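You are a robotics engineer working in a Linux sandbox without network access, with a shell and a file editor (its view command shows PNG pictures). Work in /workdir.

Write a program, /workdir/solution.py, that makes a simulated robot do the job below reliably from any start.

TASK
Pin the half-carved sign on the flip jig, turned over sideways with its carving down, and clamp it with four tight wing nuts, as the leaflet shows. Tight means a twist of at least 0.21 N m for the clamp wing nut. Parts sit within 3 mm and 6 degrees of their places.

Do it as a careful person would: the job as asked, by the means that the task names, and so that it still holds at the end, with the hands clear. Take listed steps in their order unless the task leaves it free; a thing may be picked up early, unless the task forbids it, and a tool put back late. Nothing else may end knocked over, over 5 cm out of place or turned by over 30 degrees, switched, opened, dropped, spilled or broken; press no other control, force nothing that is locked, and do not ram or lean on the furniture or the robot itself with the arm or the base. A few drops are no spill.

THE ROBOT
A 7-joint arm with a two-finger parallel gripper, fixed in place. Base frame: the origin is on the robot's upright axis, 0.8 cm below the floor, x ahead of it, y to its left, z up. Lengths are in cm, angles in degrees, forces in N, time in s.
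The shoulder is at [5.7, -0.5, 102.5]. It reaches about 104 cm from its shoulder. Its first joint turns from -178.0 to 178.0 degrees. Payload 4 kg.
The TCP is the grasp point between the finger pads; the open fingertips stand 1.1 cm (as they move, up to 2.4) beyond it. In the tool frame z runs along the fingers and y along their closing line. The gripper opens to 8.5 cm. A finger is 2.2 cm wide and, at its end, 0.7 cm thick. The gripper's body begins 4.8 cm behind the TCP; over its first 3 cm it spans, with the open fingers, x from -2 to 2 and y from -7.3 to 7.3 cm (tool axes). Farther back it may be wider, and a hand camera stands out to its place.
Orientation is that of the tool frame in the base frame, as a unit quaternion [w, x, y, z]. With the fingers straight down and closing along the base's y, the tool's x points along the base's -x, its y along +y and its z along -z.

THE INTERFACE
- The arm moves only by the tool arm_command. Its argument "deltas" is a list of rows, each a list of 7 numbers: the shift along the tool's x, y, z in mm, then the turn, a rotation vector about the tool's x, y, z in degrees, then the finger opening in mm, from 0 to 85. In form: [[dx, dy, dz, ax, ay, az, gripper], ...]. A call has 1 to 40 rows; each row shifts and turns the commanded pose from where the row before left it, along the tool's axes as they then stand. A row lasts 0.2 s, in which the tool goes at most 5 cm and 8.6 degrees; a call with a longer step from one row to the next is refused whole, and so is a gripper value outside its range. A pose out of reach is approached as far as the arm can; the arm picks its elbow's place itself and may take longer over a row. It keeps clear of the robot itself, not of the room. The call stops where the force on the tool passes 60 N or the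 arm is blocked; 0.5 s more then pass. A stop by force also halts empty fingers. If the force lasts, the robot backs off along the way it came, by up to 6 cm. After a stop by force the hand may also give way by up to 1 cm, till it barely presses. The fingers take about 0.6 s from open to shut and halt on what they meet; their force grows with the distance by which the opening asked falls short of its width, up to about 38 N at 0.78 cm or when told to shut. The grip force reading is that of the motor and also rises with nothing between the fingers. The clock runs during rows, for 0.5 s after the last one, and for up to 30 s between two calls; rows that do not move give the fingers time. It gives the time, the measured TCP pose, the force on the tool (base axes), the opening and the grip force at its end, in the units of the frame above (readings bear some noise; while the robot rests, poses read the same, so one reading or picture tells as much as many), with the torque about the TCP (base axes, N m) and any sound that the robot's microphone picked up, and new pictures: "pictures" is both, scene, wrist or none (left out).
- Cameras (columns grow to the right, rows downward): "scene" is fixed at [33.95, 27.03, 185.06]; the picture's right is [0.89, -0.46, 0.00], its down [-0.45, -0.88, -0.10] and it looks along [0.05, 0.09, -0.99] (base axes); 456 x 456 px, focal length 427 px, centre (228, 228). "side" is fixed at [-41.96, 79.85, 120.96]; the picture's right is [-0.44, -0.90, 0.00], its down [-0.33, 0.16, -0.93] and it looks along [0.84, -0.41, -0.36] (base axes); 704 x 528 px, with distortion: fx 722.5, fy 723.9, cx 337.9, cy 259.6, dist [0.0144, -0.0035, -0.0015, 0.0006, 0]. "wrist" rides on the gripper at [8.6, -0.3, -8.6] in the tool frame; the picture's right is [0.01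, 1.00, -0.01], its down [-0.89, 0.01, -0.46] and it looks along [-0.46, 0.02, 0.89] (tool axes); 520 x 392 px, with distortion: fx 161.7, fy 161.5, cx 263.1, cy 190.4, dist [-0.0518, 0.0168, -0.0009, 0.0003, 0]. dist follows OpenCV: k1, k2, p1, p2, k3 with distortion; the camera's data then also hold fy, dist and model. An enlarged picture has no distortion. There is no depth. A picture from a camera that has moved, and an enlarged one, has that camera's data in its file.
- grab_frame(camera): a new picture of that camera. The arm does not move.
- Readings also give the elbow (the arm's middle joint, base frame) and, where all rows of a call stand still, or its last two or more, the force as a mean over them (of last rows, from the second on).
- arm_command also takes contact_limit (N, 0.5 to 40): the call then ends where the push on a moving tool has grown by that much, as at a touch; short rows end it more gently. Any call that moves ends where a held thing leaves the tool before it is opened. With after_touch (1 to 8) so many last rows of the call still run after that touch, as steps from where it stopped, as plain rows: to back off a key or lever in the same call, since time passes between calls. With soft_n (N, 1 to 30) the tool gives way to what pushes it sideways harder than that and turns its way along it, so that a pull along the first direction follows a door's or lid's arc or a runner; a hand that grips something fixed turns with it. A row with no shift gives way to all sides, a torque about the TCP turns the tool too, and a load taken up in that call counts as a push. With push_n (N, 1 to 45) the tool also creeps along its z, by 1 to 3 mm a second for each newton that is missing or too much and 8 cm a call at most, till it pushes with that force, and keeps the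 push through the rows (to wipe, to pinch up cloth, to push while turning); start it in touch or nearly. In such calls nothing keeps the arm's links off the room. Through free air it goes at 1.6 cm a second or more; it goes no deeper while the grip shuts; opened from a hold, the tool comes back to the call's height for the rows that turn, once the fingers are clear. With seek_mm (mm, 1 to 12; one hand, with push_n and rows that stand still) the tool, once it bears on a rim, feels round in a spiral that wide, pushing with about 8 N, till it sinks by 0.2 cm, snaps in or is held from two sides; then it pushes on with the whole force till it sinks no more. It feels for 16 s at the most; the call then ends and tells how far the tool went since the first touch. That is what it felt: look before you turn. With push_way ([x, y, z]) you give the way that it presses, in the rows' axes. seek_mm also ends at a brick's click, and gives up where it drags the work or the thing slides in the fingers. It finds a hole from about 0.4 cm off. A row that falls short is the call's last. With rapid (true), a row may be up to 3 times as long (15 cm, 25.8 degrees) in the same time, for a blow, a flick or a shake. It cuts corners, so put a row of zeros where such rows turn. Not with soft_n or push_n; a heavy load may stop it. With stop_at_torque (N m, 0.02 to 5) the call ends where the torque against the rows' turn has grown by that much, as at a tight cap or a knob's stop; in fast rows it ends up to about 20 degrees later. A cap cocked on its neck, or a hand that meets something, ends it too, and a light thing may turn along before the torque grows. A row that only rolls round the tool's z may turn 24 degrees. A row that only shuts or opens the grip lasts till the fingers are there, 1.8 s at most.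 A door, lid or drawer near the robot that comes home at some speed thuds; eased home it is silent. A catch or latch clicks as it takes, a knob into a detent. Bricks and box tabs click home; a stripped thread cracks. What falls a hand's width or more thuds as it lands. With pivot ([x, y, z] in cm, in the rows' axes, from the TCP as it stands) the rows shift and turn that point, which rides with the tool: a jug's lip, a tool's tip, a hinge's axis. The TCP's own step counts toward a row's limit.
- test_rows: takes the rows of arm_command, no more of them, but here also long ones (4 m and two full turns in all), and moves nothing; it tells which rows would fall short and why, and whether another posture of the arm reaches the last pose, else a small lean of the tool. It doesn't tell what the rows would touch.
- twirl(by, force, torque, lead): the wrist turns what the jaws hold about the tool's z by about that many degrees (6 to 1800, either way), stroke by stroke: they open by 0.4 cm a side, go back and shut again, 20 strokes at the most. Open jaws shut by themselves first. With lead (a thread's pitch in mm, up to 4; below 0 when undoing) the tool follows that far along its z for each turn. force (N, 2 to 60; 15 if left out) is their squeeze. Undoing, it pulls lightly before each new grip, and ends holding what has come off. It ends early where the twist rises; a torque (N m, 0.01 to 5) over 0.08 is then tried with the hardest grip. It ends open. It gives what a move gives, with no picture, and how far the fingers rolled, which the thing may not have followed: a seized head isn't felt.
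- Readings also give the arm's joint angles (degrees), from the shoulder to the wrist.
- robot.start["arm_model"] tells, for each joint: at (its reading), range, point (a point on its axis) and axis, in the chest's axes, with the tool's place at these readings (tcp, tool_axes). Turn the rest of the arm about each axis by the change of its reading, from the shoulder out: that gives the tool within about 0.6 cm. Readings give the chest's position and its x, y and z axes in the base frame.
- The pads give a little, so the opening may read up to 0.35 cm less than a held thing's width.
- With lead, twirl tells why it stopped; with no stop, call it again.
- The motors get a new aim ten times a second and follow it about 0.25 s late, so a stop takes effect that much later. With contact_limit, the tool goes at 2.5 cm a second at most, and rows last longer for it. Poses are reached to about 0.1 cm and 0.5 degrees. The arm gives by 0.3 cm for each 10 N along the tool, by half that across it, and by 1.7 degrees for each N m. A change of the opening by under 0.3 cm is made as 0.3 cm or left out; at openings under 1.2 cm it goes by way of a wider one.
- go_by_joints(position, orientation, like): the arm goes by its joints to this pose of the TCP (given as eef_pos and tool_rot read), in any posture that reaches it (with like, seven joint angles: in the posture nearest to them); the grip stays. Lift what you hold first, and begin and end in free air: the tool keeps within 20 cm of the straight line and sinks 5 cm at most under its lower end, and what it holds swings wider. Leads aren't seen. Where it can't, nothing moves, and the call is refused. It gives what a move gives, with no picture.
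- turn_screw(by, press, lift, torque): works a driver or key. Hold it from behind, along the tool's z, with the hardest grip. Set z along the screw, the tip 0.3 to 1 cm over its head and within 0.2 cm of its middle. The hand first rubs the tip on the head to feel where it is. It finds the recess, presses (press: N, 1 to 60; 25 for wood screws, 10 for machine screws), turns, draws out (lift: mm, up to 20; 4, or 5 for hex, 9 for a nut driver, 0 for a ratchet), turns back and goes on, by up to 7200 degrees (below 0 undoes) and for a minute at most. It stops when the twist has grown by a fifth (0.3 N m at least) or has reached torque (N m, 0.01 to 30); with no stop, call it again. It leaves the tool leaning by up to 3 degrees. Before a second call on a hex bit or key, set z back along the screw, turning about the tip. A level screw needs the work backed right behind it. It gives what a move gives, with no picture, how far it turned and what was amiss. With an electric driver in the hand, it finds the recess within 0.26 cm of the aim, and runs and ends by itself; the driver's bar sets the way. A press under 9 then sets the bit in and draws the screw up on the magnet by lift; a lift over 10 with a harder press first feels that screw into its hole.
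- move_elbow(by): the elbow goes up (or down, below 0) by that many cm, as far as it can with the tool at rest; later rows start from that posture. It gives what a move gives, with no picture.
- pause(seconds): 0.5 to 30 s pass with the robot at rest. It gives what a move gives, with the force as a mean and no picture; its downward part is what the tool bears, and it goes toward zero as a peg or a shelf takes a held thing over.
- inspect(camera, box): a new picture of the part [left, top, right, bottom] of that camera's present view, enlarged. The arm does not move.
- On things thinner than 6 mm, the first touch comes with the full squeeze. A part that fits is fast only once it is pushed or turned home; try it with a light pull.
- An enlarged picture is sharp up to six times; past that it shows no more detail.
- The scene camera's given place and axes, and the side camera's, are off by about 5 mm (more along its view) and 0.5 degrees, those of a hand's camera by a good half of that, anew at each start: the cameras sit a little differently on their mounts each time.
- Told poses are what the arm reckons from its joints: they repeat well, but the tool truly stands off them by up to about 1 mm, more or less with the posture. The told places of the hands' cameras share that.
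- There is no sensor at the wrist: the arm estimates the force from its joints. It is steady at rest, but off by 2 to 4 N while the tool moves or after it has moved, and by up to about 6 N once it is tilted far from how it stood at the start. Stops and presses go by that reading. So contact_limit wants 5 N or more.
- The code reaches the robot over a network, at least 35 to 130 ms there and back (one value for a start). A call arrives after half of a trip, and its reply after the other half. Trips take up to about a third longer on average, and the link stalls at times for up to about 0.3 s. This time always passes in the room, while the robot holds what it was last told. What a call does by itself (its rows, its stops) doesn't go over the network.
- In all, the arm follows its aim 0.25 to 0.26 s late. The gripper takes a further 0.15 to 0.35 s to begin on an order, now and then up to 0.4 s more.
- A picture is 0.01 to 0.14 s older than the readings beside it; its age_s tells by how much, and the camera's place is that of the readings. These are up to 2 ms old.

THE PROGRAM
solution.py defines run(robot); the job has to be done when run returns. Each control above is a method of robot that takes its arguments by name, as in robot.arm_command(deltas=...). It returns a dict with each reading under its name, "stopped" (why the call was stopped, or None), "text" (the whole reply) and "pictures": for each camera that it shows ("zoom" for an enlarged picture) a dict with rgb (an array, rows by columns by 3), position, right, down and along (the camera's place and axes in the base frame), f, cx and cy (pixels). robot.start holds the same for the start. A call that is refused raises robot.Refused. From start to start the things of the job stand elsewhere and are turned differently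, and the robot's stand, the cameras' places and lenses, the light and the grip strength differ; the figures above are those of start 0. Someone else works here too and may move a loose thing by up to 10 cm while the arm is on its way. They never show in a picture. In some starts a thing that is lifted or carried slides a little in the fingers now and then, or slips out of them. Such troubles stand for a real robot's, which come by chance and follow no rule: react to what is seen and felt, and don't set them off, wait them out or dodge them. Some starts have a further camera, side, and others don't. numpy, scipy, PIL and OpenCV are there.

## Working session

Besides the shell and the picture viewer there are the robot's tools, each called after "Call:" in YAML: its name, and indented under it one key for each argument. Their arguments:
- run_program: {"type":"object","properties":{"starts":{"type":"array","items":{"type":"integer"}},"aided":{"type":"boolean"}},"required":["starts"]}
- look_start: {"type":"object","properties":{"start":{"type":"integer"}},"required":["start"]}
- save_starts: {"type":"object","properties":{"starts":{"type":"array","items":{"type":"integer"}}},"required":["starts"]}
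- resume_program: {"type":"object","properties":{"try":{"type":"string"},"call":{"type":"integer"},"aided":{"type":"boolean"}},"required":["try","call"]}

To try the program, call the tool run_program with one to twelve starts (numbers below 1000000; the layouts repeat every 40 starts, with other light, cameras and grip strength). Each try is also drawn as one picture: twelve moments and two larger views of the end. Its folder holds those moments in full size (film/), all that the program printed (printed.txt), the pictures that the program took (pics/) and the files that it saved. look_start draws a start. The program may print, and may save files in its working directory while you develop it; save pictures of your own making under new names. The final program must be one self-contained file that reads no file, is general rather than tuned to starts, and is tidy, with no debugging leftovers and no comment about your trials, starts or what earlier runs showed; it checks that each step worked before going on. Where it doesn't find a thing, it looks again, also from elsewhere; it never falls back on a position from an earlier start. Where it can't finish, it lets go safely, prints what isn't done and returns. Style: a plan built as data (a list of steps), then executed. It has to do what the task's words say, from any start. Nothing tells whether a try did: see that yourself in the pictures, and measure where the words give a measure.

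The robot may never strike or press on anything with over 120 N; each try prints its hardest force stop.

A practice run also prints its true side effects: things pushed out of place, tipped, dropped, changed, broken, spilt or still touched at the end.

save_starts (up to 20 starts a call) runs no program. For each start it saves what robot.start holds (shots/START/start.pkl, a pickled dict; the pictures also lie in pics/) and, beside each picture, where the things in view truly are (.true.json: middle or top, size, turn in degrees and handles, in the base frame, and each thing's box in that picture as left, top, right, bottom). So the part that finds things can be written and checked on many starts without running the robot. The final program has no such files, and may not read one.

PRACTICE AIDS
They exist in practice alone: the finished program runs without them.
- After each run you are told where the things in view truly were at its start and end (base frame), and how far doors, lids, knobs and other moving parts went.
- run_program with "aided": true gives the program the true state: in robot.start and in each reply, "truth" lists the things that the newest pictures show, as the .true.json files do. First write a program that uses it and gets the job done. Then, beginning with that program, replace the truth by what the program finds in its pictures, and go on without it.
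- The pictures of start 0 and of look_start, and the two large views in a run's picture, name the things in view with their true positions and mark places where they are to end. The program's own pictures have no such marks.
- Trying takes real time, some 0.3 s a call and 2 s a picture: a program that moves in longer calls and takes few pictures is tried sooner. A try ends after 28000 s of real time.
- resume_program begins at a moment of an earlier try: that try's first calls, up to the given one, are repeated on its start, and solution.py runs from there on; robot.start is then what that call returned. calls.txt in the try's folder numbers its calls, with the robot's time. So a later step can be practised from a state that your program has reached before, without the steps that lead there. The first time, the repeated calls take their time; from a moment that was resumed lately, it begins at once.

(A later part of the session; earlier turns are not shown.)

```bash
cd /workdir && sed -n 560,1130p solution.py
```

```text
            outline = cv2.convexHull(self.flatten(thing.corners).round().astype(np.int32))
            cv2.polylines(cv2.fillConvexPoly(clear, outline, 0), [outline], True, 0, 2)
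        return clear.astype(bool)

    def peaks(self, values, blur, apart, floor=0.0):
        """The places where the values peak, highest first."""
        values = cv2.GaussianBlur(values.astype(np.float32), (0, 0), blur / self.cell)
        while values.max() > floor:
            u, v = cv2.minMaxLoc(values)[3]
            cv2.circle(values, (u, v), round(apart / self.cell), 0, -1)
            yield self.points[v, u]

    def slide(self, thing, span):
        """A copy of the thing, slid level by up to span to where its outline matches best."""
        chosen = thing.seen_from(self.view.eye)
        lengths = np.cumsum(thing.shape.share[chosen] ** 2)
        points, tangents = thing.edges(chosen[np.searchsorted(lengths, np.linspace(0, lengths[-1], 110)[:-1])])
        cells = self.flatten(points)
        reach = int(span / self.cell)
        total = np.zeros((2 * reach + 1,) * 2, np.float32)
        for (u, v), k in zip(np.round(cells).astype(int), self.layers_of(points, tangents)):
            if reach <= min(u, v) and max(u, v) <= 2 * self.count - reach:
                total += self.layers[k][v - reach:v + reach + 1, u - reach:u + reach + 1]
        _, peak, _, (u, v) = cv2.minMaxLoc(total)
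        height = (self.view.eye[2] - points[:, 2].mean()) / (self.view.eye[2] - self.middle[2])
        found = thing.at(shift(np.array([u - reach, v - reach, 0]) * self.cell * height) @ thing.pose)
        found.score = peak / len(cells)
        return found

    def matches(self, things, offsets):
        """For each thing at each offset, how much of its outline shows where nothing screens it."""
        hand, *others = self.view.screens
        clear = self.clear_of(others) & ~hand.hides(self.points.reshape(-1, 3), self.view.eye).reshape(self.shown.shape)
        evidence = (self.layers - 0.1) * cv2.erode(clear.astype(np.uint8), np.ones((7, 7)), borderValue=0)
        totals = []
        for thing in things:
            points, tangents = thing.edges(thing.seen_from(self.view.eye))
            cells = self.flatten((points + offsets[:, None]).reshape(-1, 3)).round().astype(int)
            u, v = cells.clip(0, 2 * self.count).T.reshape(2, len(offsets), -1)
            totals.append(evidence[self.layers_of(points, tangents), v, u].sum(axis=1))
        return np.array(totals)

    def search(self, guesses, span, keep):
        """The best matches among the guesses, each slid to its best place."""
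        return sorted((self.slide(guess, span) for guess in guesses), key=lambda thing: -thing.score)[:keep]


# ---------------------------------------------------------------- the arm

class Arm:
    """Moves the tool and takes pictures.

    Pose, joints and opening are the latest readings; aim is where the motors are taken to pull the tool.
    """

    MAST = np.array([-5.5, 17.0])  # the pole on the robot's own stand
    MAST_ANGLE = 112  # beyond this angle of its first joint the upper arm would meet that pole
    YIELD = 0.02  # cm by which the tool yields away from the robot for each N that it pushes down

    def __init__(self, robot):
        self.robot = robot
        self.read(robot.start)
        self.aim, self.asked_opening = self.pose, min(self.opening, 8.5)
        model = robot.start["arm_model"]
        points, axes = np.array([*model["point"], model["tcp"]]), np.array(model["axis"])
        self.shoulder = robot.start["chest position"] + np.array([*points[0, :2], points[1, 2]])
        self.foot = self.shoulder[2] - 28.5
        self.upper, self.fore, self.hand = (abs((points[k + 1] - points[k - 1]) @ axes[k]) for k in (2, 4, 6))
        self.limits = np.array(model["range"])
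        self.limits[0, 1] = self.MAST_ANGLE
        self.stretch, self.out_of_reach = self.upper + self.fore - 0.6, []
        pictures = robot.start["pictures"]
        self.scene = Camera("scene", pictures["scene"], slack(0.6, 1.2, 0.6, 0.6))
        self.wrist = Camera("wrist", pictures["wrist"], slack(0.4, 0.6, 0.4, 0.4))
        self.mount = inv(self.pose) @ told_pose(pictures["wrist"])

    def read(self, reply):
        w, x, y, z = reply["tool_rot"]
        self.pose = frame(Rotation.from_quat([x, y, z, w]).as_matrix(), reply["eef_pos"])
        self.joints, self.elbow, self.opening = np.array(reply["joint angles"]), reply["elbow"], reply["width"]
        self.force, self.torque = np.array(reply.get("mean force", reply["ft_force"])), np.array(reply["ft_torque"])
        return reply["stopped"]

    def look(self, camera, points, margin=0.0, screens=()):
        """An enlarged picture of the space round these points."""
        on_hand = camera is self.wrist
        pose = self.pose @ self.mount if on_hand else told_pose(camera.lens)
        points = np.reshape(points, (-1, 1, 3)) + box(both(margin), both(margin), [0]) @ pose[:3, :3].T
        reply = self.robot.inspect(camera=camera.name, box=camera.window(pose, points.reshape(-1, 3)))
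        return View(camera, reply["pictures"]["zoom"], [self.body(on_hand), *screens])

    def body(self, fingers_only):
        """The robot's own parts, as a thing that hides others."""
        opening = round(self.opening, 1)
        joints = map(tuple, apply(inv(self.pose), [self.shoulder, self.elbow]).round())
        return Thing(fingers_shape(opening) if fingers_only else arm_shape(opening, *joints, (0, 0, -self.hand)), self.pose)

    def to_wrist(self, pose):
        """The line from the shoulder to the wrist with the tool at this pose."""
        return pose[:3, 3] - self.hand * pose[:3, 2] - self.shoulder

    def posture(self, pose):
        """Joint angles that reach the pose with the elbow high, and how awkward they are; or None."""
        line = self.to_wrist(pose)
        length = norm(line)
        if length > self.stretch + 0.01 or norm(line[:2]) < 20:
            return None
        if any(norm((pose - bad)[:3, 3]) < 6 and norm(turn_vector(pose, bad)) < 12 for bad in self.out_of_reach):
            return None
        side = unit(np.cross(Z, line))
        along = (self.upper ** 2 - self.fore ** 2 + length ** 2) / (2 * length)
        out = np.sqrt(self.upper ** 2 - along ** 2) * np.cross(unit(line), side)
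        for swivel in (0, 15, -15, 30, -30, 45, -45, 60, -60):
            elbow = along * unit(line) + apply(turn(line, swivel), out)
            upper, fore = unit(elbow), unit(line - elbow)
            hinge = unit(np.cross(upper, fore))
            first = min(self.ball_angles(np.column_stack([np.cross(hinge, upper), hinge, upper])),
                        key=lambda q: abs(q[2]))
            forearm = np.column_stack([np.cross(hinge, fore), hinge, fore])
            last = self.ball_angles(forearm.T @ pose[:3, :3] * (-1, -1, 1))[0]
            joints = np.array([*first, angle_between(upper, fore), *last]) * (1, 1, -1, 1, -1, 1, -1)
            room = np.minimum(joints - self.limits[:, 0], self.limits[:, 1] - joints).min()
            links = self.shoulder + np.vstack([spaced(elbow, line, 3), spaced(line, line + 20 * pose[:3, 2], 3)])
            to_mast = norm(links[:, :2] - self.MAST, axis=1).min()
            if room > 3 and joints[5] > 12 and elbow[2] > -8 and to_mast > 9.5:
                cramped = max(0, 20 - room) + max(0, 25 - joints[5]) + 5 * max(0, 13 - to_mast)
                return joints, abs(swivel) / 20 + cramped / 10 + (joints[6] / 130) ** 2
        return None

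    @staticmethod
    def ball_angles(r):
        """Both sets of turns about z, y and z that make up a rotation."""
        a, b, c = heading(r[:2, 2]), angle_between(r[:, 2], Z), heading((-r[2, 0], r[2, 1]))
        return [(a, b, c), (wrap(a + 180), -b, wrap(c + 180))]

    def leaned(self, pose, about, spare=0.0):
        """The pose, leaned about a point as little as brings it within reach."""
        axis = np.cross(about - self.shoulder, Z)
        for angle in np.arange(0, 60, 0.5):
            leaned = turn(axis, angle, about) @ pose
            if norm(self.to_wrist(leaned)) <= self.stretch - spare:
                break
        return leaned

    def drawn_in(self, pose, spare=0.0):
        """The pose, shifted level toward the robot if it is out of reach."""
        line = self.to_wrist(pose)
        excess = norm(line[:2]) - np.sqrt((self.stretch - spare) ** 2 - line[2] ** 2)
        return shift(-max(excess, 0) * unit(line * (1, 1, 0))) @ pose

    def raised(self, pose, height):
        return self.drawn_in(shift(Z * max(0, height - pose[2, 3])) @ pose)

    def command(self, rows, **options):
        """Run rows of six numbers, or of seven with the opening in cm; tell why they stopped."""
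        for first in range(0, len(rows), 40):
            deltas = []
            for row in rows[first:first + 40]:
                self.asked_opening = row[6] if len(row) > 6 else self.asked_opening
                self.aim = self.aim @ shift(row[:3]) @ turn(row[3:6], norm(row[3:6]))
                deltas.append((np.array([*row[:6], self.asked_opening]) * (10, 10, 10, 1, 1, 1, 10)).tolist())
            stopped = self.read(self.robot.arm_command(deltas=deltas, **options))
            self.aim = between(self.aim, self.pose, 0.35 if self.is_at(self.aim) and not stopped else 1)
            if stopped:
                return stopped
        return None

    def step(self, goal, stride=3.0, turning=7.0, via=(), **options):
        """Go straight toward a pose, by at most stride cm and turning degrees a row."""
        rows = []
        for start, end in zip([self.aim, *via], [*via, goal]):
            way, spin = end[:3, 3] - start[:3, 3], turn_vector(start, end)
            count = int(max(norm(way) / stride, norm(spin) / turning)) + 1
            rows += [[*(way @ (start @ turn(spin, norm(spin) * k / count))[:3, :3] / count), *(spin / count)]
                     for k in range(count)]
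        return self.command(rows, **options)

    def miss(self, goal):
        return norm(goal[:3, 3] - self.pose[:3, 3])

    def is_at(self, goal):
        return self.miss(goal) < 0.25 and norm(turn_vector(self.pose, goal)) < 1.2

    def try_move(self, goal, stride, turning, via):
        """Go straight toward a pose through free air; tell whether the tool got there."""
        for path in (via, (), ()):
            stopped = self.step(goal, stride, turning, path)
            if stopped:
                raise Trouble(f"the arm was stopped ({stopped})")
            if self.is_at(goal):
                return True
        return False

    def move(self, goal, stride=3.0, turning=7.0, via=()):
        if not self.try_move(goal, stride, turning, via):
            self.out_of_reach.append(goal)
            raise Trouble("the arm fell short of a pose")

    def settle(self, goal, marks):
        """Creep to a pose until these points of the tool frame are closely in place, or something is in the way."""
        free = self.force
        for tolerance in np.linspace(0.05, 0.1, 10):
            self.step(goal, 0.5, 3.0)
            off = norm((apply(goal, marks) - apply(self.pose, marks)) * (1, 1, 0.5), axis=1).max()
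            if off < tolerance or norm(self.force - free) > 8:
                return

    def feel(self, goal, limit=7, stride=0.4):
        """Go straight to a pose, but stop at a touch; tell whether there was one."""
        return bool(self.step(goal, stride, 2.0, contact_limit=limit))

    def reach(self, goal, stride=0.4):
        """Feel the way to a pose; tell whether the tool got there."""
        return any(not self.feel(goal, limit, stride) or self.miss(goal) < 0.25 for limit in (7, 5))

    @property
    def outward(self):
        return unit((self.pose[:3, 3] - self.shoulder) * (1, 1, 0))

    def steering(self, over, force):
        """Rows that keep the fingertips over their place in a pose while the push changes to a force."""
        tips, aside = fingertip(0) * Z, self.force * (1, 1, 0)
        way = apply(over, tips) - apply(self.pose, tips) + 0.015 * max(0, norm(aside) - 4) * unit(aside)
        way -= self.YIELD * (force - self.force[2]) * self.outward
        return [[*(way * (0.5, 0.5, 0)) @ self.pose[:3, :3], 0, 0, 0]] * 2

    def press(self, force, over=None, seek=0):
        """Push down, keeping over a pose if one is given; on a rim, feel round for the hole within seek mm.
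        Beyond the 45 N that can be asked, the push is slanted so that 45 N are its share along the slant."""
        share = min(1.0, 45 / force)
        way = -share * Z - np.sqrt(1 - share ** 2) * self.outward
        rows = [[0] * 6] * 3 if over is None else self.steering(over, force)
        self.command(rows + [[0] * 6] * 4, push_n=min(force, 45), push_way=(way @ self.pose[:3, :3]).tolist(),
                     **({"seek_mm": seek} if seek else {}))

    def press_down_to(self, goal, most=52):
        """Push ever harder until the tool has sunk firmly to a pose, then ease off; tell how far it falls short."""
        for force in (10, 15, 21, 27, 33, 39, 45, 45, 48, 52, 52):
            there = self.pose[2, 3] < goal[2, 3] + 0.12
            self.press(force, goal)
            if there and force > 25 or force >= most:
                break
        for force in np.linspace(force, 3, int(force / 10) + 2)[1:]:
            self.press(float(force), goal)
        return self.pose[2, 3] - goal[2, 3]

    def grip(self, opening, rows=1):
        """Bring the fingers to an opening, over so many rows."""
        openings = np.linspace(self.opening, opening, rows + 1)[1:].clip(0, 8.5)
        self.command([[0] * 6 + [width] for width in openings] + [[0] * 6])

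    def rise(self, height):
        if self.pose[2, 3] < height - 0.5:
            self.step(self.raised(self.aim, height))

    def can_slide_to(self, goal, most_roll=120):
        """Whether a straight move gets to a pose in its good posture."""
        found = self.posture(goal)
        if found is None:
            return False
        change = np.abs(found[0] - self.joints)
        sweep = abs(wrap(heading(self.to_wrist(goal)) - heading(self.to_wrist(self.pose))))
        return self.joints[5] > 10 and sweep < 60 and change[2] < 55 and change[4] < 80 and change[6] < most_roll

    def slide_to(self, goal, joints):
        """Try a straight move to a pose with about these joint angles; tell whether the tool got there."""
        roll = self.joints[6] - joints[6]
        via = [self.aim @ turn(Z, share * (roll - 60 * np.sign(roll))) for share in (0.5, 1) if abs(roll) > 90]
        return self.try_move(goal, 3.0, 8.0, via)

    def swing_to(self, goal, splits=2):
        """Go to a pose in free air, in a good posture."""
        found = self.posture(goal)
        if found is None:
            return self.move(goal)
        if self.can_slide_to(goal, 360) and self.slide_to(goal, found[0]):
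            return None
        x, y, z, w = map(float, Rotation.from_matrix(goal[:3, :3]).as_quat())
< truncated lines 280-325 >
...ings on the bench.

    Loose parts lie about, fitted ones are on the jig, and the held one has its pose in the tool frame.
    """

    def __init__(self, arm):
        self.arm = arm
        self.level, self.scale = arm.foot, None
        self.jig = self.board = self.leaflet = self.sign = self.stand = self.held = self.first_view = None
        self.loose, self.fitted = [], {}
        self.refuted, self.used_spots, self.used_turns = [], [], []

    @property
    def safe_height(self):
        return self.level + 16.5

    def things(self, but=None):
        known = [self.jig, self.board, self.leaflet, self.stand, self.sign, *self.loose, *self.fitted.values()]
        return [thing for thing in known if thing and thing is not but]

    def assembly(self, without=()):
        """The jig with the sign and the clamps that are on it, as one thing."""
        things = [thing for thing in (self.jig, *self.fitted.values())
                  if thing.shape in (JIG, SIGN, CLAMP) and thing not in without]
        solids = [self.jig.to_own(thing.to_base(solid)) for thing in things for solid in thing.shape.solids]
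        return Thing(Shape(solids, step=0.5) if len(things) > 1 else JIG, self.jig.pose, self.scale)

    def move_jig(self, seen):
        """Take the jig, with all that is on it, to stand where it was seen."""
        change = standing([*seen.origin[:2], self.jig.origin[2]], heading(seen.pose[:3, 0])) @ inv(self.jig.pose)
        for thing in (self.jig, *self.fitted.values()):
            thing.pose = change @ thing.pose

    def carriers(self):
        return [thing for thing in self.things() if thing.shape in (JIG, BOARD, SIGN)]

    def ground(self, spot):
        """The height of what a part would lie on at this spot."""
        column = np.array([(*spot[:2], self.level + z) for z in np.arange(0, 8, 0.04)])
        return max(column[carrier.distance(column) < 0.02, 2].max(initial=self.level) for carrier in self.carriers())

    def is_outside(self, part):
        """Whether a part stays out of the wood, but for a pin in its hole."""
        depth = -min(carrier.distance(part.corners).min() for carrier in self.carriers())
        return depth < 0.55 or part.shape is PIN and part.tilt < 30

    def settled(self, part, view):
        """The part, shifted along the line of sight to each height at which it could be lying."""
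        grounds = {self.ground(part.middle + 3 * toward(angle)) for angle in range(0, 360, 90)} | {self.level}
        lowest = part.corners[:, 2].min()
        foot = part.corners[part.corners[:, 2] < lowest + 0.2].mean(axis=0)
        for ground in grounds:
            way = view.at_height(part.middle, ground + part.middle[2] - lowest) - part.middle
            if any(self.ground(foot + way + 0.4 * toward(angle)) == ground for angle in range(0, 360, 90)):
                yield part.at(shift(way) @ part.pose)

    def clearance(self, body, but=None, enough=2.0):
        """The distance of a body from the bench top and the things on it."""
        points = body.to_base(np.vstack([body.shape.points, body.shape.corners]))
        least = min(enough, points[:, 2].min() - self.level)
        for thing in self.things(but):
            near = points[norm(points - thing.middle, axis=1) < thing.radius + enough + 2]
            if len(near) and least > -0.5:
                corners = thing.corners
                least = min(least, thing.distance(near).min(), body.distance(corners[::len(corners) // 30 + 1]).min())
        return least

    def charts(self):
        """Charts of the bench: by the scene camera with the arm aside, then by the hand camera."""
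        arm = self.arm
        for camera, azimuth, radius in ((arm.scene, -55, 31), (arm.wrist, 10, 52), (arm.wrist, 40, 50),
                                        (arm.wrist, 70, 52)):
            place = np.array([*(arm.shoulder + radius * toward(azimuth))[:2], self.level + 28])
            arm.travel(hand_down(place, azimuth), place[2] - 2)
            view = arm.look(camera, place - 28 * Z, 500)
            middle = view.at_height(view.eye + view.pose[:3, 2], self.level)
            yield Chart(view, middle, 80 if camera is arm.scene else 45, 0.4)

    def search(self, name, finder, *arguments):
        for chart in self.charts():
            found = finder(chart, *arguments)
            if found:
                return found
        self.refuted = []
        raise Trouble(f"{name} is not to be seen")

    def find_wooden(self, chart, shape, heights, known, attitudes=(np.eye(4),)):
        """A wooden thing, wherever the chart shows warm colours apart from the known things."""
        view, clear = chart.view, chart.clear_of(known)
        scales, size = ([self.scale], 0.0) if self.scale else ([0.94, 1.0, 1.06], 0.03)
        warmth = np.maximum(chart.tone[..., 0] - chart.tone[..., 2] + 0.5, 0) * clear
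        guesses = [Thing(shape, standing(view.at_height(spot, self.level + height), yaw) @ attitude, scale)
                   for spot in islice(chart.peaks(warmth, 4, 12), 5) for yaw in range(0, 180, 5)
                   for height, scale, attitude in product(heights, scales, attitudes)]
        room = slack(1, 0.3 if shape is SIGN else 0, 0, 3, size)
        found = [fit(guess, [view], room, 0.6) for guess in chart.search(guesses, 8, 10)
                 if all(norm((guess.origin - other.middle)[:2]) > 12 for other in known)]
        if not found:
            return None
        rough = best_of(found)
        close = self.arm.look(view.camera, rough.corners, 2)
        ways = [fit_around(rough.at(rough.pose @ turn(Z, yaw) @ attitude), [close], room, 1)
                for yaw in (0, 90, 180, 270) for attitude in attitudes]
        best = best_of(ways)
        if shape is SIGN:
            best = max(ways, key=lambda sign: rate(sign, [close], SIGN.drawn))
        if shape is JIG:
            best = max((best, best.at(best.pose @ turn(Z, 180))), key=lambda jig: redness(close, jig.to_base(ARROWS)))
        return best if rate(best, [close]) > SURE[shape] else None

    def find_again(self, chart, thing):
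        """A large thing that may have been shifted since it was last seen."""
        room = slack(1, 0, 0, 3)
        guesses = [thing.at(thing.pose @ turn(Z, yaw)) for yaw in range(-60, 61, 4)]
        rough = best_of(fit(guess, [chart.view], room, 0.6) for guess in [thing, *chart.search(guesses, 13, 6)])
        found = fit_around(rough, [self.arm.look(chart.view.camera, rough.corners, 2)], room, 1)
        return found if found.score > SURE[BOARD] else None

    def find_leaflet(self, chart):
        """The leaflet on its easel, by its busy print and its outline."""
        green = chart.tone[..., 1]
        print_work = np.abs(green - cv2.GaussianBlur(green, (0, 0), 2)) * chart.clear_of([self.jig])
        spots = [chart.view.at_height(spot, self.level + LEAFLET.middle[2])
                 for spot in islice(chart.peaks(print_work, 8, 20), 3)]
        guesses = [Thing(LEAFLET, standing(spot, heading(spot) - 90 + yaw) @ shift(-LEAFLET.middle))
                   for spot in spots for yaw in range(-45, 46, 3)]
        best = best_of(fit(guess, [chart.view], slack(1, 1, 0, 3), 0.6) for guess in chart.search(guesses, 14, 6))
        return best if best.score > SURE[LEAFLET] else None

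    def calibrate(self):
        """Measure the jig's size and height and the true poses of both cameras, all against each other."""
        arm, wrist, jig, rough = self.arm, self.arm.wrist, self.jig, self.jig.pose
        from_above = arm.look(arm.scene, jig.corners, 2)
        azimuth = heading(jig.origin - arm.shoulder)
        arm.grip(5.0)
        sightings = []
        for roll, out, aside, up in ((0, -2, 0, 17), (-80, 2, 3, 10), (0, 3, 0, 9), (80, -7, -3, 10)):
            place = jig.origin + out * toward(azimuth) + aside * toward(azimuth + 90) + up * Z
            arm.travel(arm.drawn_in(hand_down(place, azimuth + roll)), place[2])
            view = arm.look(wrist, jig.to_base(box(both(7), both(12), (0, 3))), 1)
            if not sightings:
                guesses = [jig.at(shift(up * Z) @ jig.pose) for up in np.arange(-2.4, 2.5, 0.6)]
                jig = best_of(fit_around(guess, [view], slack(1, 2, 0, 2), 1)
                              for guess in [jig, *Chart(view, jig.origin, 32, 0.25).search(guesses, 7, 3)])
            sightings.append((jig, view))
            if roll == 0:
                pads = Thing(pads_shape(arm.asked_opening + 0.025), arm.pose)
                of_pads = arm.look(wrist, pads.corners, 0.7)
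                of_pads.screens = []

        def glance(offset):
            wrist.fix = shift(offset)
            return -of_pads.support(pads, 0.08)[0]

        def try_fix(offset):
            wrist.fix = shift(offset)
            adjust([(pads, of_pads)], {wrist: wrist.doubt}, 0.1)
            return rate(pads, [of_pads]), wrist.fix

        offsets = sorted(product(np.linspace(-1, 1, 11), np.linspace(-1, 1, 21), np.linspace(-2.25, 2.25, 19)), key=glance)
        wrist.fix = max(map(try_fix, offsets[:80]), key=lambda result: result[0])[1]
        views = [view for _, view in sightings]
        room = slack(1, 1, 0.1, 2, 0.03)
        jig = fit_around(jig, views, room, 1)
        for reach in (0.4, 0.2):
            adjust([(jig, view) for view in views] + [(pads, of_pads)], {jig: room, wrist: wrist.doubt}, reach)
        if min(rate(pads, [of_pads]), *(rate(jig, [view]) for view in views)) < SURE[JIG]:
            raise Trouble("the hand camera's pictures of the jig don't agree")
        self.jig, self.scale = jig.at(swing(jig.pose[:3, 2], Z, jig.origin) @ jig.pose), jig.scale
        self.level = jig.origin[2] - JIG_HEIGHT * jig.scale
        seen = best_of(fit_around(self.jig.at(pose), [from_above], slack(2, 2, 0.3, 2), 3) for pose in (jig.pose, rough))
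        arm.scene.fix = inv(from_above.told) @ self.jig.pose @ inv(seen.pose) @ from_above.pose

    def recognise(self, views, spot, shapes, span):
        """The small part that shows at a spot, however it lies."""
        first = views[0]
        chart = Chart(first, spot, span + 6, 0.1)
        sight = spot + np.outer(np.linspace(-4, 4, 25), unit(first.eye - spot))
        room = slack(0.5, 0.5 if len(views) > 1 else 0.03, 8, 10)
        upright = Thing(PIN, shift(spot - PIN.middle), self.scale)
        found = [fit_standing(pin, views, 0.9) for pin in self.settled(upright, first) if PIN in shapes]
        for lies, keep in ((USUAL_LIES, 4), (ODD_LIES, 18)):
            for shape in shapes:
                guesses = [Thing(shape, shift(spot) @ attitude @ shift(-shape.middle), self.scale)
                           for attitude in lies[shape]]
                found += [(fit_around if shape is PIN else fit)(part, views, room, 0.25)
                          for guess in chart.search(guesses, span, keep * len(views) ** 2)
                          if guess.distance(sight).min() < 0.6 for part in self.settled(guess, first)]
            if len(views) > 1:
                found = sorted(filter(self.is_outside, found), key=lambda part: part.score)
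                found += filter(self.is_outside, [fit_around(part, views, room, 0.4) for part in found[-4:]])
            found = [part for part in found if part.score > SURE[part.shape] and has_ends(part, views)]
            if any(map(plain, found)):
                break
        return best_of(found) if found else None

    def in_reach(self, chart):
        """The cells of a chart in which loose parts are looked for."""
        way = chart.points - self.arm.shoulder
        known = [thing for thing in self.things() if thing.shape in (LEAFLET, *COUNT)]
        known += [Thing(PIN, self.jig.place((*stud, STUD_HEIGHT - PIN_LENGTH)), self.scale) for stud in STUDS]
        return (np.abs(norm(way[..., :2], axis=2) - 64) < 34) & (way[..., 1] > -0.45 * way[..., 0]) & chart.clear_of(known)

    def bright_spots(self, chart):
        """The spots that are brighter than the bench top or the wood round them."""
        bright, within = chart.tone.min(axis=2), self.in_reach(chart)
        bare = within & chart.clear_of(self.things())
        nearest = np.argsort((norm(chart.points - self.board.origin, axis=2) + 1000 * ~bare).ravel())[:5000]
        bare &= np.abs(bright - np.median(bright.ravel()[nearest])) < 0.3
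        total, weight = (cv2.GaussianBlur(layer.astype(np.float32), (0, 0), 15) for layer in (bright * bare, bare))
        ground = (total + 1e-4) / (weight + 1e-5)
        for wood in (self.board, self.jig, self.stand):
            face = cv2.erode((chart.shown & ~chart.clear_of([wood])).astype(np.uint8), np.ones((7, 7))) > 0
            if face.any():
                ground[face] = np.percentile(bright[face], 65) + 0.1
        return islice(chart.peaks(np.clip(bright - ground, 0, 0.5) * within, 0.8, 2, 0.03), 40)

    def odd_spots(self, chart):
        """The small spots that stand out from what is round them, above all those that didn't at first."""
        odd = norm(chart.tone - cv2.medianBlur(np.uint8(45 * chart.tone + 0.5), 15) / 45, axis=2)
        if self.first_view and chart.view.camera is self.arm.scene:
            change = chart.tone - Chart(self.first_view, chart.middle, (chart.count + 0.5) * chart.cell, chart.cell).tone
            odd = np.clip(norm(change - cv2.blur(change, (15, 15)), axis=2), odd / 10, odd)
        return islice(chart.peaks(np.minimum(odd, 0.4) * self.in_reach(chart), 0.5, 1.3, 0.015), 40)

    def trust(self, part):
        """A part's score, lessened where as good a sighting has come to nothing before."""
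        return part.score - 0.2 * sum(norm((part.middle - other.middle)[:2]) < 2.5 and part.score < other.score + 0.12
                                      for other in self.refuted)

    def find_parts(self, chart, spots, shapes):
        """The parts of these shapes, not known yet, that lie at these spots."""
        known, parts = [thing for thing in self.things() if thing.shape in COUNT], []
        for spot in spots:
            spot = chart.view.at_height(spot, self.ground(spot) + (0.3 if PIN in shapes else 1))
            certain = [part.shape for part in known] + [part.shape for part in parts if plain(part) or part.shape is PIN]
            missing = [shape for shape in shapes if certain.count(shape) < COUNT[shape]]
            if missing and all(part.distance(spot[None])[0] > 0.7 for part in parts):
                part = self.recognise([self.arm.look(chart.view.camera, spot, 6.5, self.things())], spot, missing, 3)
                if part and self.trust(part) > SURE[part.shape] and is_apart(part, known + parts):
                    parts.append(part)
        return parts

    def find_standing_pins(self, chart):
        """The pins that stand in the holes of the clamp board."""
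        pins = []
        for (x, y), end in product(BOARD_HOLES, (1, -1)):
            pin = Thing(PIN, self.board.place((x, end * y, -BOARD_HOLE_DEPTH)), self.scale)
```

```bash
cd /workdir && sed -n 1130,1680p solution.py
```

```text
            pin = Thing(PIN, self.board.place((x, end * y, -BOARD_HOLE_DEPTH)), self.scale)
            pins.append(fit_standing(pin, [self.arm.look(chart.view.camera, pin.middle, 3, self.things())], 0.6))
        return [pin for pin in pins if self.trust(pin) > SURE[PIN]]

    def find_loose(self, chart, wanted):
        """Take stock of the loose parts anew; give those of the wanted shape."""
        def lacks(shape):
            return sum(thing.shape is shape for thing in self.things()) < COUNT[shape]

        def add(parts):
            for part in sorted(parts, key=self.trust, reverse=True):
                if lacks(part.shape) and is_apart(part, self.loose):
                    self.loose.append(part)

        if chart.view.camera is self.arm.scene:
            self.loose = []
        add(self.find_parts(chart, self.bright_spots(chart), (CLAMP, NUT)))
        pins = self.find_standing_pins(chart) if lacks(PIN) else []
        add(filter(plain, pins))
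        for shape in filter(lacks, COUNT):
            add(pins + self.find_parts(chart, self.odd_spots(chart), [shape]))
        self.first_view = self.first_view or chart.view
        return [part for part in self.loose if part.shape is wanted]


def plain(thing):
    """Whether a thing shows so well that no other reading of the pictures need be tried."""
    return thing.score > SURE[thing.shape] + 0.15


def fit_standing(pin, views, span):
    """A standing pin, fitted to the views. It is rated above all by its top, as its shaft mirrors the ground."""
    def rated(offset):
        found = fit(pin.at(shift(offset) @ pin.pose), views, slack(0.5, 0, 1), 0.2)
        top = found.to_base(PIN_LENGTH * Z)
        is_hole = all(np.median(view.colours(arc(1, top))) - np.median(view.colours(arc(0.1, top))) > 0.8 for view in views)
        found.score = 0.0 if is_hole else (found.score + 2 * rate(found, views, PIN.points[:, 2] > PIN_LENGTH - 0.01)) / 3
        return found

    steps = np.arange(-span, span + 0.1, 0.3)
    return best_of(map(rated, box(steps, steps, [0])))


def is_apart(part, others):
    """Whether a part, seen from above, has its middle off the others."""
    spots = [np.array([[*part.middle[:2], other.middle[2]]]) for other in others]
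    return all(norm(spot - other.middle) > 1.5 and other.distance(spot)[0] > 0 for spot, other in zip(spots, others))


def has_ends(part, views):
    """Whether what was taken for a pin or nut on its side ends where it should, unlike the long edge of something else."""
    axis = part.pose[:3, 2]
    slide, share = ((PIN_LENGTH + 0.3) * axis, 0.5) if part.shape is PIN else (0.6 * unit(np.cross(axis, Z)), 0.68)
    return part.shape is CLAMP or abs(axis[2]) > 0.7 or all(
        rate(part.at(shift(way * slide) @ part.pose), views) < share * part.score for way in both(part.scale))


def redness(view, points):
    colours = view.colours(points)
    return (colours[:, 0] - 2 * colours[:, 1] + colours[:, 2]).max()


def survey(bench):
    """Find the jig, measure the cameras on it, and find the boards beside it."""
    bench.jig = bench.search("the jig", bench.find_wooden, JIG, [JIG_HEIGHT], [])
    bench.calibrate()
    bench.board = bench.search("the clamp board", bench.find_wooden, BOARD, [BOARD_HEIGHT * bench.scale], [bench.jig])
    bench.leaflet = bench.search("the leaflet", bench.find_leaflet)
    find_sign(bench)


def find_sign(bench):
    bench.sign = bench.search("the sign", bench.find_wooden, SIGN, [STAND_HEIGHT + SIGN_HALF[2]],
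                              [bench.jig, bench.board, bench.leaflet], (np.eye(4), turn(Y, 180)))
    x, y, _ = bench.sign.origin
    bench.stand = Thing(stand_shape(STAND_HEIGHT), standing((x, y, bench.level), heading(bench.leaflet.pose[:3, 0])))


def survey_again(bench):
    """Find the large things anew, and forget where the loose parts were."""
    bench.loose = []
    bench.move_jig(bench.search("the jig", bench.find_again, bench.assembly()))
    bench.board = bench.search("the clamp board", bench.find_again, bench.board)
    if SIGN not in bench.fitted:
        find_sign(bench)


# ---------------------------------------------------------------- handling small parts

Hold = namedtuple("Hold", "closing point depth spare width penalty")
Hold.__doc__ = """A way to hold a part: the closing line, the point between the pads, how far the fingertips
pass that point, how much of that depth can be spared, the width, and how much worse than the best it is."""

GRIP_WIDTHS = {PIN: (0.3, 4.2), CLAMP: (1.6, 7.0), NUT: (0.8, 3.2), SIGN: (0.6, 1.5)}


def cheapest(options, price):
    """The best of the options, which are (known cost, item) pairs, as such a pair.
    price(item) gives an item's further cost and its final form, or None if it won't do."""
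    best = np.inf, None
    for cost, item in sorted(options, key=lambda option: option[0]):
        if cost >= best[0]:
            break
        priced = price(item)
        if priced and cost + priced[0] < best[0]:
            best = cost + priced[0], priced[1]
    return best


def hand_at(pose, opening):
    return Thing(hand_shape(round(opening, 1)), pose)


def effort(bench, pose, opening, need, wish, but=None):
    """How awkward and cramped a pose is for the arm; None if it has less clearance than it needs."""
    posture = bench.arm.posture(pose)
    if posture is None:
        return None
    room = bench.clearance(hand_at(pose, opening), but, wish)
    return posture[1] + 3 * (wish - room) / wish if room >= need else None


def go(bench, goal):
    """Go to a pose over the things on the bench, and round the leaflet."""
    arm, height = bench.arm, bench.safe_height

    def free(a, b):
        steps = int(max(norm(b[:3, 3] - a[:3, 3]) / 2, norm(turn_vector(a, b)) / 15)) + 2
        return all(bench.clearance(hand_at(between(a, b, k / steps), arm.opening)) > 1 for k in range(1, steps))

    if not bench.held and arm.miss(goal) < 12 and arm.can_slide_to(goal) and free(arm.pose, goal):
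        return arm.move(goal)
    arm.rise(height)
    above = arm.raised(goal, height)
    if not free(arm.pose, above):
        for pose in (arm.pose, above):
            line = (pose[:3, 3] - arm.shoulder) * (1, 1, 0)
            arm.swing_to(shift(-max(norm(line) - 55, 0) * unit(line) + 3 * Z) @ pose)
    arm.travel(goal, height)


def view_from(bench, point, sides, margin, out=0.0, but=None):
    """A close picture of a point by the hand camera, from about one of these sides."""
    arm = bench.arm

    def price(option):
        side, up = option
        pose = arm.leaned(hand_down(point + up * Z + out * toward(side), side), point, 0.5)
        cost = effort(bench, pose, arm.asked_opening, 1.0, 1.5)
        return cost is not None and (cost + norm(turn_vector(arm.pose, pose)) / 180, pose)

    _, pose = cheapest([(abs(off) / 15 + up / 4, (side + off, up))
                        for side, off, up in product(sides, (0, 25, -25, 50, -50, 90, -90), (7.5, 11, 15))], price)
    if pose is None:
        raise Trouble("there is no room for a close look")
    go(bench, pose)
    return arm.look(arm.wrist, point, margin, bench.things(but))


def toe_known(clamp, views):
    """The clamp with its long toe where the views show it; None if they don't tell."""
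    points, tangents = CLAMP.points, CLAMP.tangents
    steps = (points[:, 2] < CLAMP_STEP - 0.02) & (np.abs(tangents[:, 1]) < 0.5)
    ways = [fit(clamp.at(clamp.pose @ turn(Z, yaw)), views, slack(0.1, 0.1, 1, 1), 0.08) for yaw in (0, 180)]
    first, second = (rate(way, views, steps) for way in ways)
    return ways[int(second > first)] if abs(first - second) > 0.1 else None


def examine(bench, part):
    """Measure a loose part in close pictures from two sides."""
    bench.arm.grip(max(bench.arm.asked_opening, 7.0 if part.shape is CLAMP else 4.0))
    lengthwise = heading(part.pose[:3, 1])
    views = [view_from(bench, part.middle, (side, side + 180), part.radius + 1, out, part)
             for side, out in ((lengthwise + 90, 4), (lengthwise, 0))]
    room = slack(0.5, 0.5, 4, 6)

    def shows(found):
        return found.score > SURE[part.shape] and min(rate(found, [view]) for view in views) > SURE[part.shape] - 0.12

    found = fit_around(part, views, room, 0.6)
    if not (shows(found) if part.shape is PIN else plain(found)) or not bench.is_outside(found):
        sight = unit(bench.arm.scene.lens["position"] - part.middle)
        others = [part.at(shift(way * sight) @ part.pose) for way in (-1.8, -1.2, -0.6, 0.6, 1.2, 1.8)]
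        others += [bench.recognise(order, part.middle, [part.shape], 2) for order in (views, views[::-1])]
        found = max([found] + [fit_around(other, views, room, 0.6) for other in others if other],
                    key=lambda fitted: (bench.is_outside(fitted), fitted.score))
    if not (shows(found) and has_ends(found, views)):
        raise Trouble("a part is not where it was seen")
    if part.shape is PIN and found.tilt > 45:
        found = min((found, found.at(found.pose @ turn(X, 180, PIN.middle * found.scale))),
                    key=lambda pin: plan_grasp(bench, pin)[0])
    if part.shape is CLAMP:
        found = toe_known(found, views) or toe_known(found, [
            view_from(bench, found.middle, [heading(found.middle - views[0].eye)], part.radius, 6, part), *views])
        if not found:
            raise Trouble("the pictures don't show which toe of a clamp is the long one")
    bench.loose[bench.loose.index(part)] = found
    return found


def holds(part):
    """The ways in which a loose part can be held."""
    x, y, z = part.pose[:3, :3].T
    size, hinge = part.scale, unit(np.cross(z, Z))
    level_lines = [toward(angle) for angle in range(0, 180, 15)]
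    if part.shape is PIN and part.tilt < 30:
        return [Hold(line, part.to_base(2.9 * Z), 1.15 * size, 0.8, 0.6 * size, 0) for line in level_lines]
    if part.shape is PIN:
        return [Hold(hinge, part.to_base(2.6 * Z), 0.3, 1.0, 0.6 * size, 0),
                Hold(z, part.middle, 0.3, 0.3, PIN_LENGTH * size, 10)]
    if part.shape is CLAMP:
        return [Hold(x, part.to_base(1.2 * Z), 0.85, 0.8, 2 * CLAMP_HALF_WIDTH * size, 0),
                Hold(y, part.to_base(1.6 * Z), 1.0, 0.8, 2 * CLAMP_HALF_LENGTH * size, 4),
                Hold(z, part.to_base(1.0 * Z), 0.8, 1.0, CLAMP_HEIGHT * size, 8)]
    if part.tilt < 12:
        return [Hold(x, part.to_base(0.95 * Z), 0.7, 0.3, 2 * NUT_WING * size, 0)] + [
            Hold(line, part.to_base(0.95 * Z), 0.45, 0.2, (1.3 + 1.6 * abs(line @ x)) * size, 12 + 4 * abs(line @ x))
            for line in (y, *level_lines) if abs(line @ x) < 0.9]
    return [Hold(line, part.to_base(height * Z), 0.8, 0.7, 2 * NUT_WING * size, height + 12 * abs(line @ z))
            for line in (hinge, *level_lines) for height in (0.2, 0.85)]


def wedges_nut(nut, pose):
    """Whether the pads would meet the flange of a tipped nut with their rims, and so squeeze it out sideways."""
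    tip = fingertip(2 * NUT_WING)
    x, _, z = apply(inv(pose), nut.origin)
    pads = nut.to_own(apply(pose, box(both(PAD_HALF_WIDTH), [0], (tip - 2.5, tip - 0.3))))
    return nut.tilt > 12 and min(PAD_HALF_WIDTH - abs(x), tip - z) < 0.2 and pads[:, 2].min() < 0.3


def plan_grasp(bench, part):
    """The cost of the best grasp of a loose part, and its tool pose and opening."""
    def pose_for(hold, side, lean):
        across = side * hold.closing
        along = apply(turn(across, lean), unit(across * across[2] - Z))
        return frame(np.column_stack([np.cross(across, along), across, along]),
                     hold.point + (hold.depth - fingertip(hold.width)) * along)

    def price(option):
        hold, pose, gap = option
        opening = min(hold.width + gap, 8.5)
        if bench.arm.posture(pose) is None:
            return None
        lift = 0.0
        while lift <= hold.spare:
            lifted = shift(lift * Z) @ pose
            room = min(bench.clearance(hand_at(lifted, width), part, 0.3) for width in (hold.width, opening))
            if room > 0.12:
                cost = effort(bench, lifted, opening, 0.12, 0.3, part)
                free = all(bench.clearance(hand_at(lifted @ shift(-back * Z), opening), part) > 0.1 for back in (0.7, 1.5, 3))
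                risk = lift / hold.spare + 10 * (part.shape is NUT and wedges_nut(part, lifted))
                return cost is not None and free and (cost + risk, (lifted, opening))
            lift += max(0.17 - room, 0.08)
        return None

    options = []
    asides = 0, *both({PIN: 0.9, CLAMP: 1.2, NUT: 0.7}[part.shape])
    for hold, side, lean in product(holds(part), (1, -1), range(-60, 61, 5)):
        if abs(hold.closing[2]) < 0.75:
            pose = pose_for(hold, side, lean)
            askew = angle_between(pose[:3, 2], -part.pose[:3, 2])
            options += [(hold.penalty + askew / 10 + min(askew, 5) / 3 + 1.3 - gap + 4 * abs(aside),
                         (hold, pose @ shift(aside * X), gap)) for gap, aside in product((1.3, 0.7), asides)]
    return cheapest(options, price)


def check_grip(bench, shape):
    least, most = GRIP_WIDTHS[shape]
    if not least < bench.arm.opening / bench.scale < most:
        bench.held = None
        raise Trouble("the hand doesn't hold the part")


def grasp(bench, part):
    """Close the fingers on a loose part."""
    arm = bench.arm
    _, plan = plan_grasp(bench, part)
    if plan is None:
        raise Trouble("there is no room to grasp a part")
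    pose, opening = plan
    arm.grip(opening)
    go(bench, pose @ shift(-3.5 * Z))
    views = [arm.look(arm.wrist, part.corners, 0.5, bench.things(part))]
    if is_missing(fit(part, views, slack(0.1, 0.05), 0.15), views, 0.3):
        raise Trouble("a part is no longer where it was measured")
    for back in (0.8, 0):
        if arm.feel(pose @ shift(-back * Z)) and arm.miss(pose) > 0.3:
            raise Trouble("the fingers met something on their way to a part")
    if part.shape is PIN and part.tilt > 45:
        arm.press(5)
    arm.grip(0)
    if arm.opening < 0.2:
        bench.refuted.append(part)
    check_grip(bench, part.shape)
    held = part.at(inv(arm.pose) @ part.pose)
    bench.held = held.at(shift(-held.middle[1] * Y) @ held.pose)
    bench.loose.remove(part)


def pick(bench, part):
    arm = bench.arm
    try:
        part = examine(bench, part)
    except Trouble:
        bench.refuted.append(part)
        raise
    grasp(bench, part)
    arm.step(arm.raised(arm.pose, arm.pose[2, 3] + 2.5), stride=0.6)
    check_grip(bench, part.shape)


def lay_down(bench):
    """Set the held part down on a free place of the clamp board."""
    arm, held, board = bench.arm, bench.held, bench.board
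    others = [part.middle for part in bench.loose] + [bench.jig.origin]
    options = []
    for x, y in product(range(-6, 7, 3), range(-9, 10, 3)):
        spot = board.to_base((x, y, 0))
        cost = (max(0, 8 - min(norm(spot - other) for other in others)) + max(0, norm(spot - arm.shoulder) - 70)
                + max(abs(x), abs(y) - 3) / 4 + sum(max(0, 5 - norm(spot - used)) for used in bench.used_spots[-3:]))
        options.append((cost, spot))
    spots = sorted(options, key=lambda option: option[0])[:8]

    def price(option):
        spot, attitude = option
        part = held.at(attitude @ held.pose)
        pose = shift([*(spot - part.middle)[:2], spot[2] - part.corners[:, 2].min()]) @ attitude
        drop = max(0, spot[2] + 0.1 - hand_at(pose, arm.opening).corners[:, 2].min())
        pose = shift(drop * Z) @ pose
        cost = effort(bench, shift(0.4 * Z) @ pose, arm.opening + 1.2, 0.4, 0.5) if drop < 0.6 else None
        if cost is None or bench.clearance(held.at(shift(0.8 * Z) @ pose @ held.pose)) < 0.7:
            return None
        return cost + 3 * drop, pose

    def unhandy(attitude):
        """A pin is best left level and across the arm, any other part upright."""
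        part, outward = held.at(attitude @ held.pose), toward(heading(board.origin - arm.shoulder))
        lie = abs(part.tilt - 90) / 5 + 3 * abs(part.pose[:3, 2] @ outward) if held.shape is PIN else part.tilt / 5
        return lie + angle_between(attitude[:3, 2], -Z) / 30

    attitudes = [hand_down(np.zeros(3), side) @ turn(Y, lean) for side, lean in product(range(0, 360, 20), range(-65, 66, 5))]
    _, pose = cheapest([(cost + unhandy(attitude), (spot, attitude))
                        for (cost, spot), attitude in product(spots, attitudes)], price)
    if pose is None:
        raise Trouble("there is no room to lay a part down")
    go(bench, shift(2 * Z) @ pose)
    check_grip(bench, held.shape)
    arm.feel(shift(-0.05 * Z) @ pose, stride=0.25)
    bench.loose.append(held.at(arm.pose @ held.pose))
    bench.used_spots.append(bench.loose[-1].middle)
    let_go(bench)


def let_go(bench, gap=1.2):
    arm = bench.arm
    arm.grip(arm.opening + gap)
    bench.held = None
    arm.step(arm.drawn_in(arm.pose @ shift(-3.5 * Z)), stride=1.0)


def is_held_well(held):
    """Whether a part is held from above: a clamp by its long sides, a nut by the tips of its wings."""
    return (180 - held.tilt < {PIN: 60, CLAMP: 30, NUT: 3.5}[held.shape]
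            and (held.shape is PIN or abs(held.pose[1, 0]) > 0.98))


def fetch(bench, shape, seats, wound=0):
    """Take up a part so that it can be brought to one of these poses, regrasping it if need be.
    Give the tool pose that brings it there, with the arm's last joint wound to about this angle."""
    arm = bench.arm

    def price(seat):
        pose = seat @ inv(bench.held.pose)
        leaned = arm.leaned(pose, seat[:3, 3])
        lean = angle_between(pose[:3, 2], leaned[:3, 2])
        cost = effort(bench, leaned, arm.opening + 1.2, 0.1, 0.2) if lean < 6.5 else None
        return cost is not None and (cost + lean + abs(arm.posture(leaned)[0][6] - wound) / 30, leaned)

    for _ in range(5):
        parts = [part for part in bench.loose if part.shape is shape] or bench.search("a part", bench.find_loose, shape)
        costs = [plan_grasp(bench, part)[0] - 20 * (bench.jig.distance(part.middle[None])[0] < 3) for part in parts]
        if min(costs) == np.inf:
            parts = [other for other in bench.loose if any(norm(other.middle - part.middle) < 7 for part in parts)]
            costs = [plan_grasp(bench, part)[0] for part in parts]
        pick(bench, parts[np.argmin(costs)])
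        if bench.held.shape is shape and is_held_well(bench.held):
            _, pose = cheapest([(0, seat) for seat in seats], price)
            if pose is not None:
                return pose
        lay_down(bench)
    raise Trouble("a part could not be got into a good grip")


def look_at_held(bench):
    """Measure how the held part lies in the fingers. Of a pin, only its place along the closing line can be told."""
    arm, held = bench.arm, bench.held
    check_grip(bench, held.shape)
    part = held.at(arm.pose @ held.pose)
    view, room = arm.look(arm.wrist, part.corners, 0.6), slack(0.03, 0.03, 0.5, 1)
    if held.shape is PIN:
        found = fit(part, [view], slack((0.03, 0), 0, (0, 0.5), axes=turn(Z, heading(arm.pose[:3, 1]))), 0.15)
        if not plain(found):
            return
    else:
        found = fit(part, [view], room, 0.15)
        sunk = best_of(fit(part.at(shift(-0.15 * k * Z) @ part.pose), [view], room, 0.15) for k in range(1, 7))
        found = sunk if sunk.score > found.score + 0.08 else found
    if found.score < SURE[held.shape]:
        free = slack((0.4, 0.05), 0.4, (2, 10), 3, axes=arm.pose)
        slid = [arm.pose @ shift((x, 0, z)) @ turn(Y, angle, held.middle) @ held.pose
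                for x, z, angle in product((0, -0.4, 0.4), (0, -0.3, 0.4), (0, -15, 15))]
        found = best_of([found] + [fit(held.at(pose), [view], free, 0.25) for pose in slid])
        if found.score < SURE[held.shape] - 0.15:
            raise Trouble("the part doesn't lie in the fingers as it should")
    bench.held = found.at(inv(arm.pose) @ found.pose)


def look_at_jig(bench, point, doubtful=()):
    """The jig as the hand camera shows it round a point. The doubtful things on it don't serve as marks."""
    arm, room = bench.arm, slack(0.3, 0.06, 0.03, 1)
    held = [bench.held.at(arm.pose @ bench.held.pose)] if bench.held else []
    view = arm.look(arm.wrist, point + 2 * arm.pose[:3, 0], 7, [*bench.loose, *held, *doubtful])
    whole = fit_around(bench.assembly(doubtful), [view], room, 0.6)
    if whole.score < SURE[JIG]:
        turned = [whole.at(turn(Z, angle, point) @ bench.jig.pose) for angle in (0, -7, 7, -14)]
        whole = best_of([whole] + [fit_around(guess, [view], slack(1, 0.06, 0.03, 5), 2.4) for guess in turned])
    if whole.score < SURE[JIG] - 0.15:
        raise Trouble("the jig is not where it was")
    bench.move_jig(whole)
    view.screens += bench.fitted.values()
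    jig = fit(bench.jig.at(whole.pose), [view], room / 3, 0.12)
    bench.move_jig(jig)
    return jig


def line_up(bench, mouth, yaw=None):
    """Bring the held part by sight to just over a point of the jig. Give the tool pose with the part there."""
    arm = bench.arm
    look_at_held(bench)
    jig = look_at_jig(bench, bench.jig.to_base(mouth))
    part = arm.pose @ bench.held.pose
    attitude = swing(part[:3, 2], Z) @ part if yaw is None else jig.pose @ turn(Z, yaw)
    pose = arm.leaned(frame(attitude[:3, :3], jig.to_base(mouth)) @ inv(bench.held.pose), jig.to_base(mouth))
    arm.step(shift(0.9 * Z) @ pose, 0.5, 3.0)
    arm.settle(shift(0.25 * Z) @ pose, [bench.held.origin])
    return pose


# ---------------------------------------------------------------- the jig and its pins

def make_room(bench):
    """Slide the jig a little by its nearest stud, if another is out of reach or the sign can't be brought to it."""
    arm, jig = bench.arm, bench.jig
    near, *_, far = sorted(jig.to_base([(*stud, STUD_HEIGHT) for stud in STUDS]), key=lambda top: norm(top - arm.shoulder))
    bench.search("a clamp", bench.find_loose, CLAMP)

    def price(way):
        imagined, over_stud = copy(bench), hand_down(far + way + 3 * Z, 0)
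        imagined.jig = jig.at(shift(way) @ jig.pose)
        if way.any() and bench.clearance(jig.at(shift(way + Z) @ jig.pose), jig) < 0.5:
            return None
        cramped = all(stance_at_jig(imagined, sign_seat(imagined.jig) @ grasp)[1] is None for _, grasp in sign_grasps(bench.scale))
        return 10 * norm(arm.drawn_in(over_stud) - over_stud) + 100 * cramped, way

    _, way = cheapest([(0, 0 * Z)] + [(5 + length, length * toward(angle))
                                      for length in (1.4, 2.1, 2.8, 3.5) for angle in range(0, 360, 20)], price)
    if not way.any():
        return
    pose = min((hand_down(near + 0.8 * Z, heading(way) + side) for side in (90, -90)),
               key=lambda pose: effort(bench, pose, 2.4, 0.2, 1) or np.inf)
    arm.grip(2.4)
    go(bench, shift(2.5 * Z) @ pose)
    if not arm.reach(pose):
        raise Trouble("the fingers met something on their way to a stud")
    arm.grip(0)
    arm.step(shift(way) @ pose, stride=0.3)
    let_go(bench)
    survey_again(bench)
    bench.first_view = None


def press_home(bench, top, most):
    """Press with the shut fingertips on what stands up to most cm over a point.
    Tell how far it still stands over that point."""
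    arm = bench.arm
    arm.grip(0)

    def price(side):
        pose = arm.leaned(hand_down(top + fingertip(0) * Z, side), top, 0.5)
        cost = effort(bench, shift(0.5 * Z) @ pose, 0, 0.2, 0.3)
        return cost is not None and (cost + norm(turn_vector(arm.pose, pose)) / 90, pose)

    _, pose = cheapest([(0, side) for side in range(0, 360, 15)], price)
    if pose is None:
        raise Trouble("there is no room to press a part home")
    go(bench, shift((most + 0.4) * Z) @ pose)
    arm.feel(shift(-0.8 * Z) @ pose, stride=0.25)
    proud = arm.press_down_to(pose)
    arm.step(arm.raised(arm.aim, arm.aim[2, 3] + 3))
    return proud


def gauge_pin(bench, pose):
    """Touch the jig with the held pin beside its hole, to learn how far the pin has slid in the fingers."""
    arm = bench.arm
    beside = shift(unit(bench.jig.origin - apply(pose, bench.held.origin))) @ pose
    arm.move(shift(2 * Z) @ beside, via=[shift(2 * Z) @ pose])
    arm.feel(shift(-0.5 * Z) @ beside, stride=0.2)
    arm.press(4)
    slid = arm.pose[2, 3] - pose[2, 3]
    bench.held.pose = inv(arm.pose) @ shift(-slid * Z) @ arm.pose @ bench.held.pose
    arm.move(shift((slid + 2) * Z) @ pose, via=[shift(2 * Z) @ arm.aim])


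def insert_pin(bench, hole):
    arm, mouth = bench.arm, (*hole, 0)
    seats = [bench.jig.place(mouth) @ turn(Z, yaw) for yaw in range(0, 360, 15)]
    go(bench, shift(2 * Z) @ fetch(bench, PIN, seats))
    for seek in (0, 2, 3):
        pose = line_up(bench, mouth)
        arm.press(8 if seek else 4, seek=seek)
        goal = frame(pose[:3, :3], [*(arm.pose if seek else pose)[:2, 3], pose[2, 3] - PIN_DEPTH])
        if arm.press_down_to(goal, most=15) < PIN_DEPTH - 0.25:
            break
        gauge_pin(bench, pose)
    else:
        raise Trouble("a pin doesn't find its hole")
    let_go(bench)
    arm.rise(pose[2, 3] + 3.5)
    bench.fitted[PIN, hole] = Thing(PIN, bench.jig.place((*hole, -PIN_DEPTH)), bench.scale)


def fit_pin(bench, hole):
    """Put a pin into a hole of the jig and press it home."""
    if (PIN, hole) not in bench.fitted:
        insert_pin(bench, hole)
    proud = press_home(bench, bench.fitted[PIN, hole].to_base(PIN_LENGTH * Z), PIN_DEPTH)
    if proud < -0.4:
        del bench.fitted[PIN, hole]
        raise Trouble("there is no pin in the hole")
    if proud > 0.2:
        raise Trouble("a pin isn't home in its hole")


# ---------------------------------------------------------------- the sign

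def sign_seat(jig):
    return jig.place(SIGN_HALF[2] * Z) @ turn(Y, 180)


def sign_grasps(scale):
```

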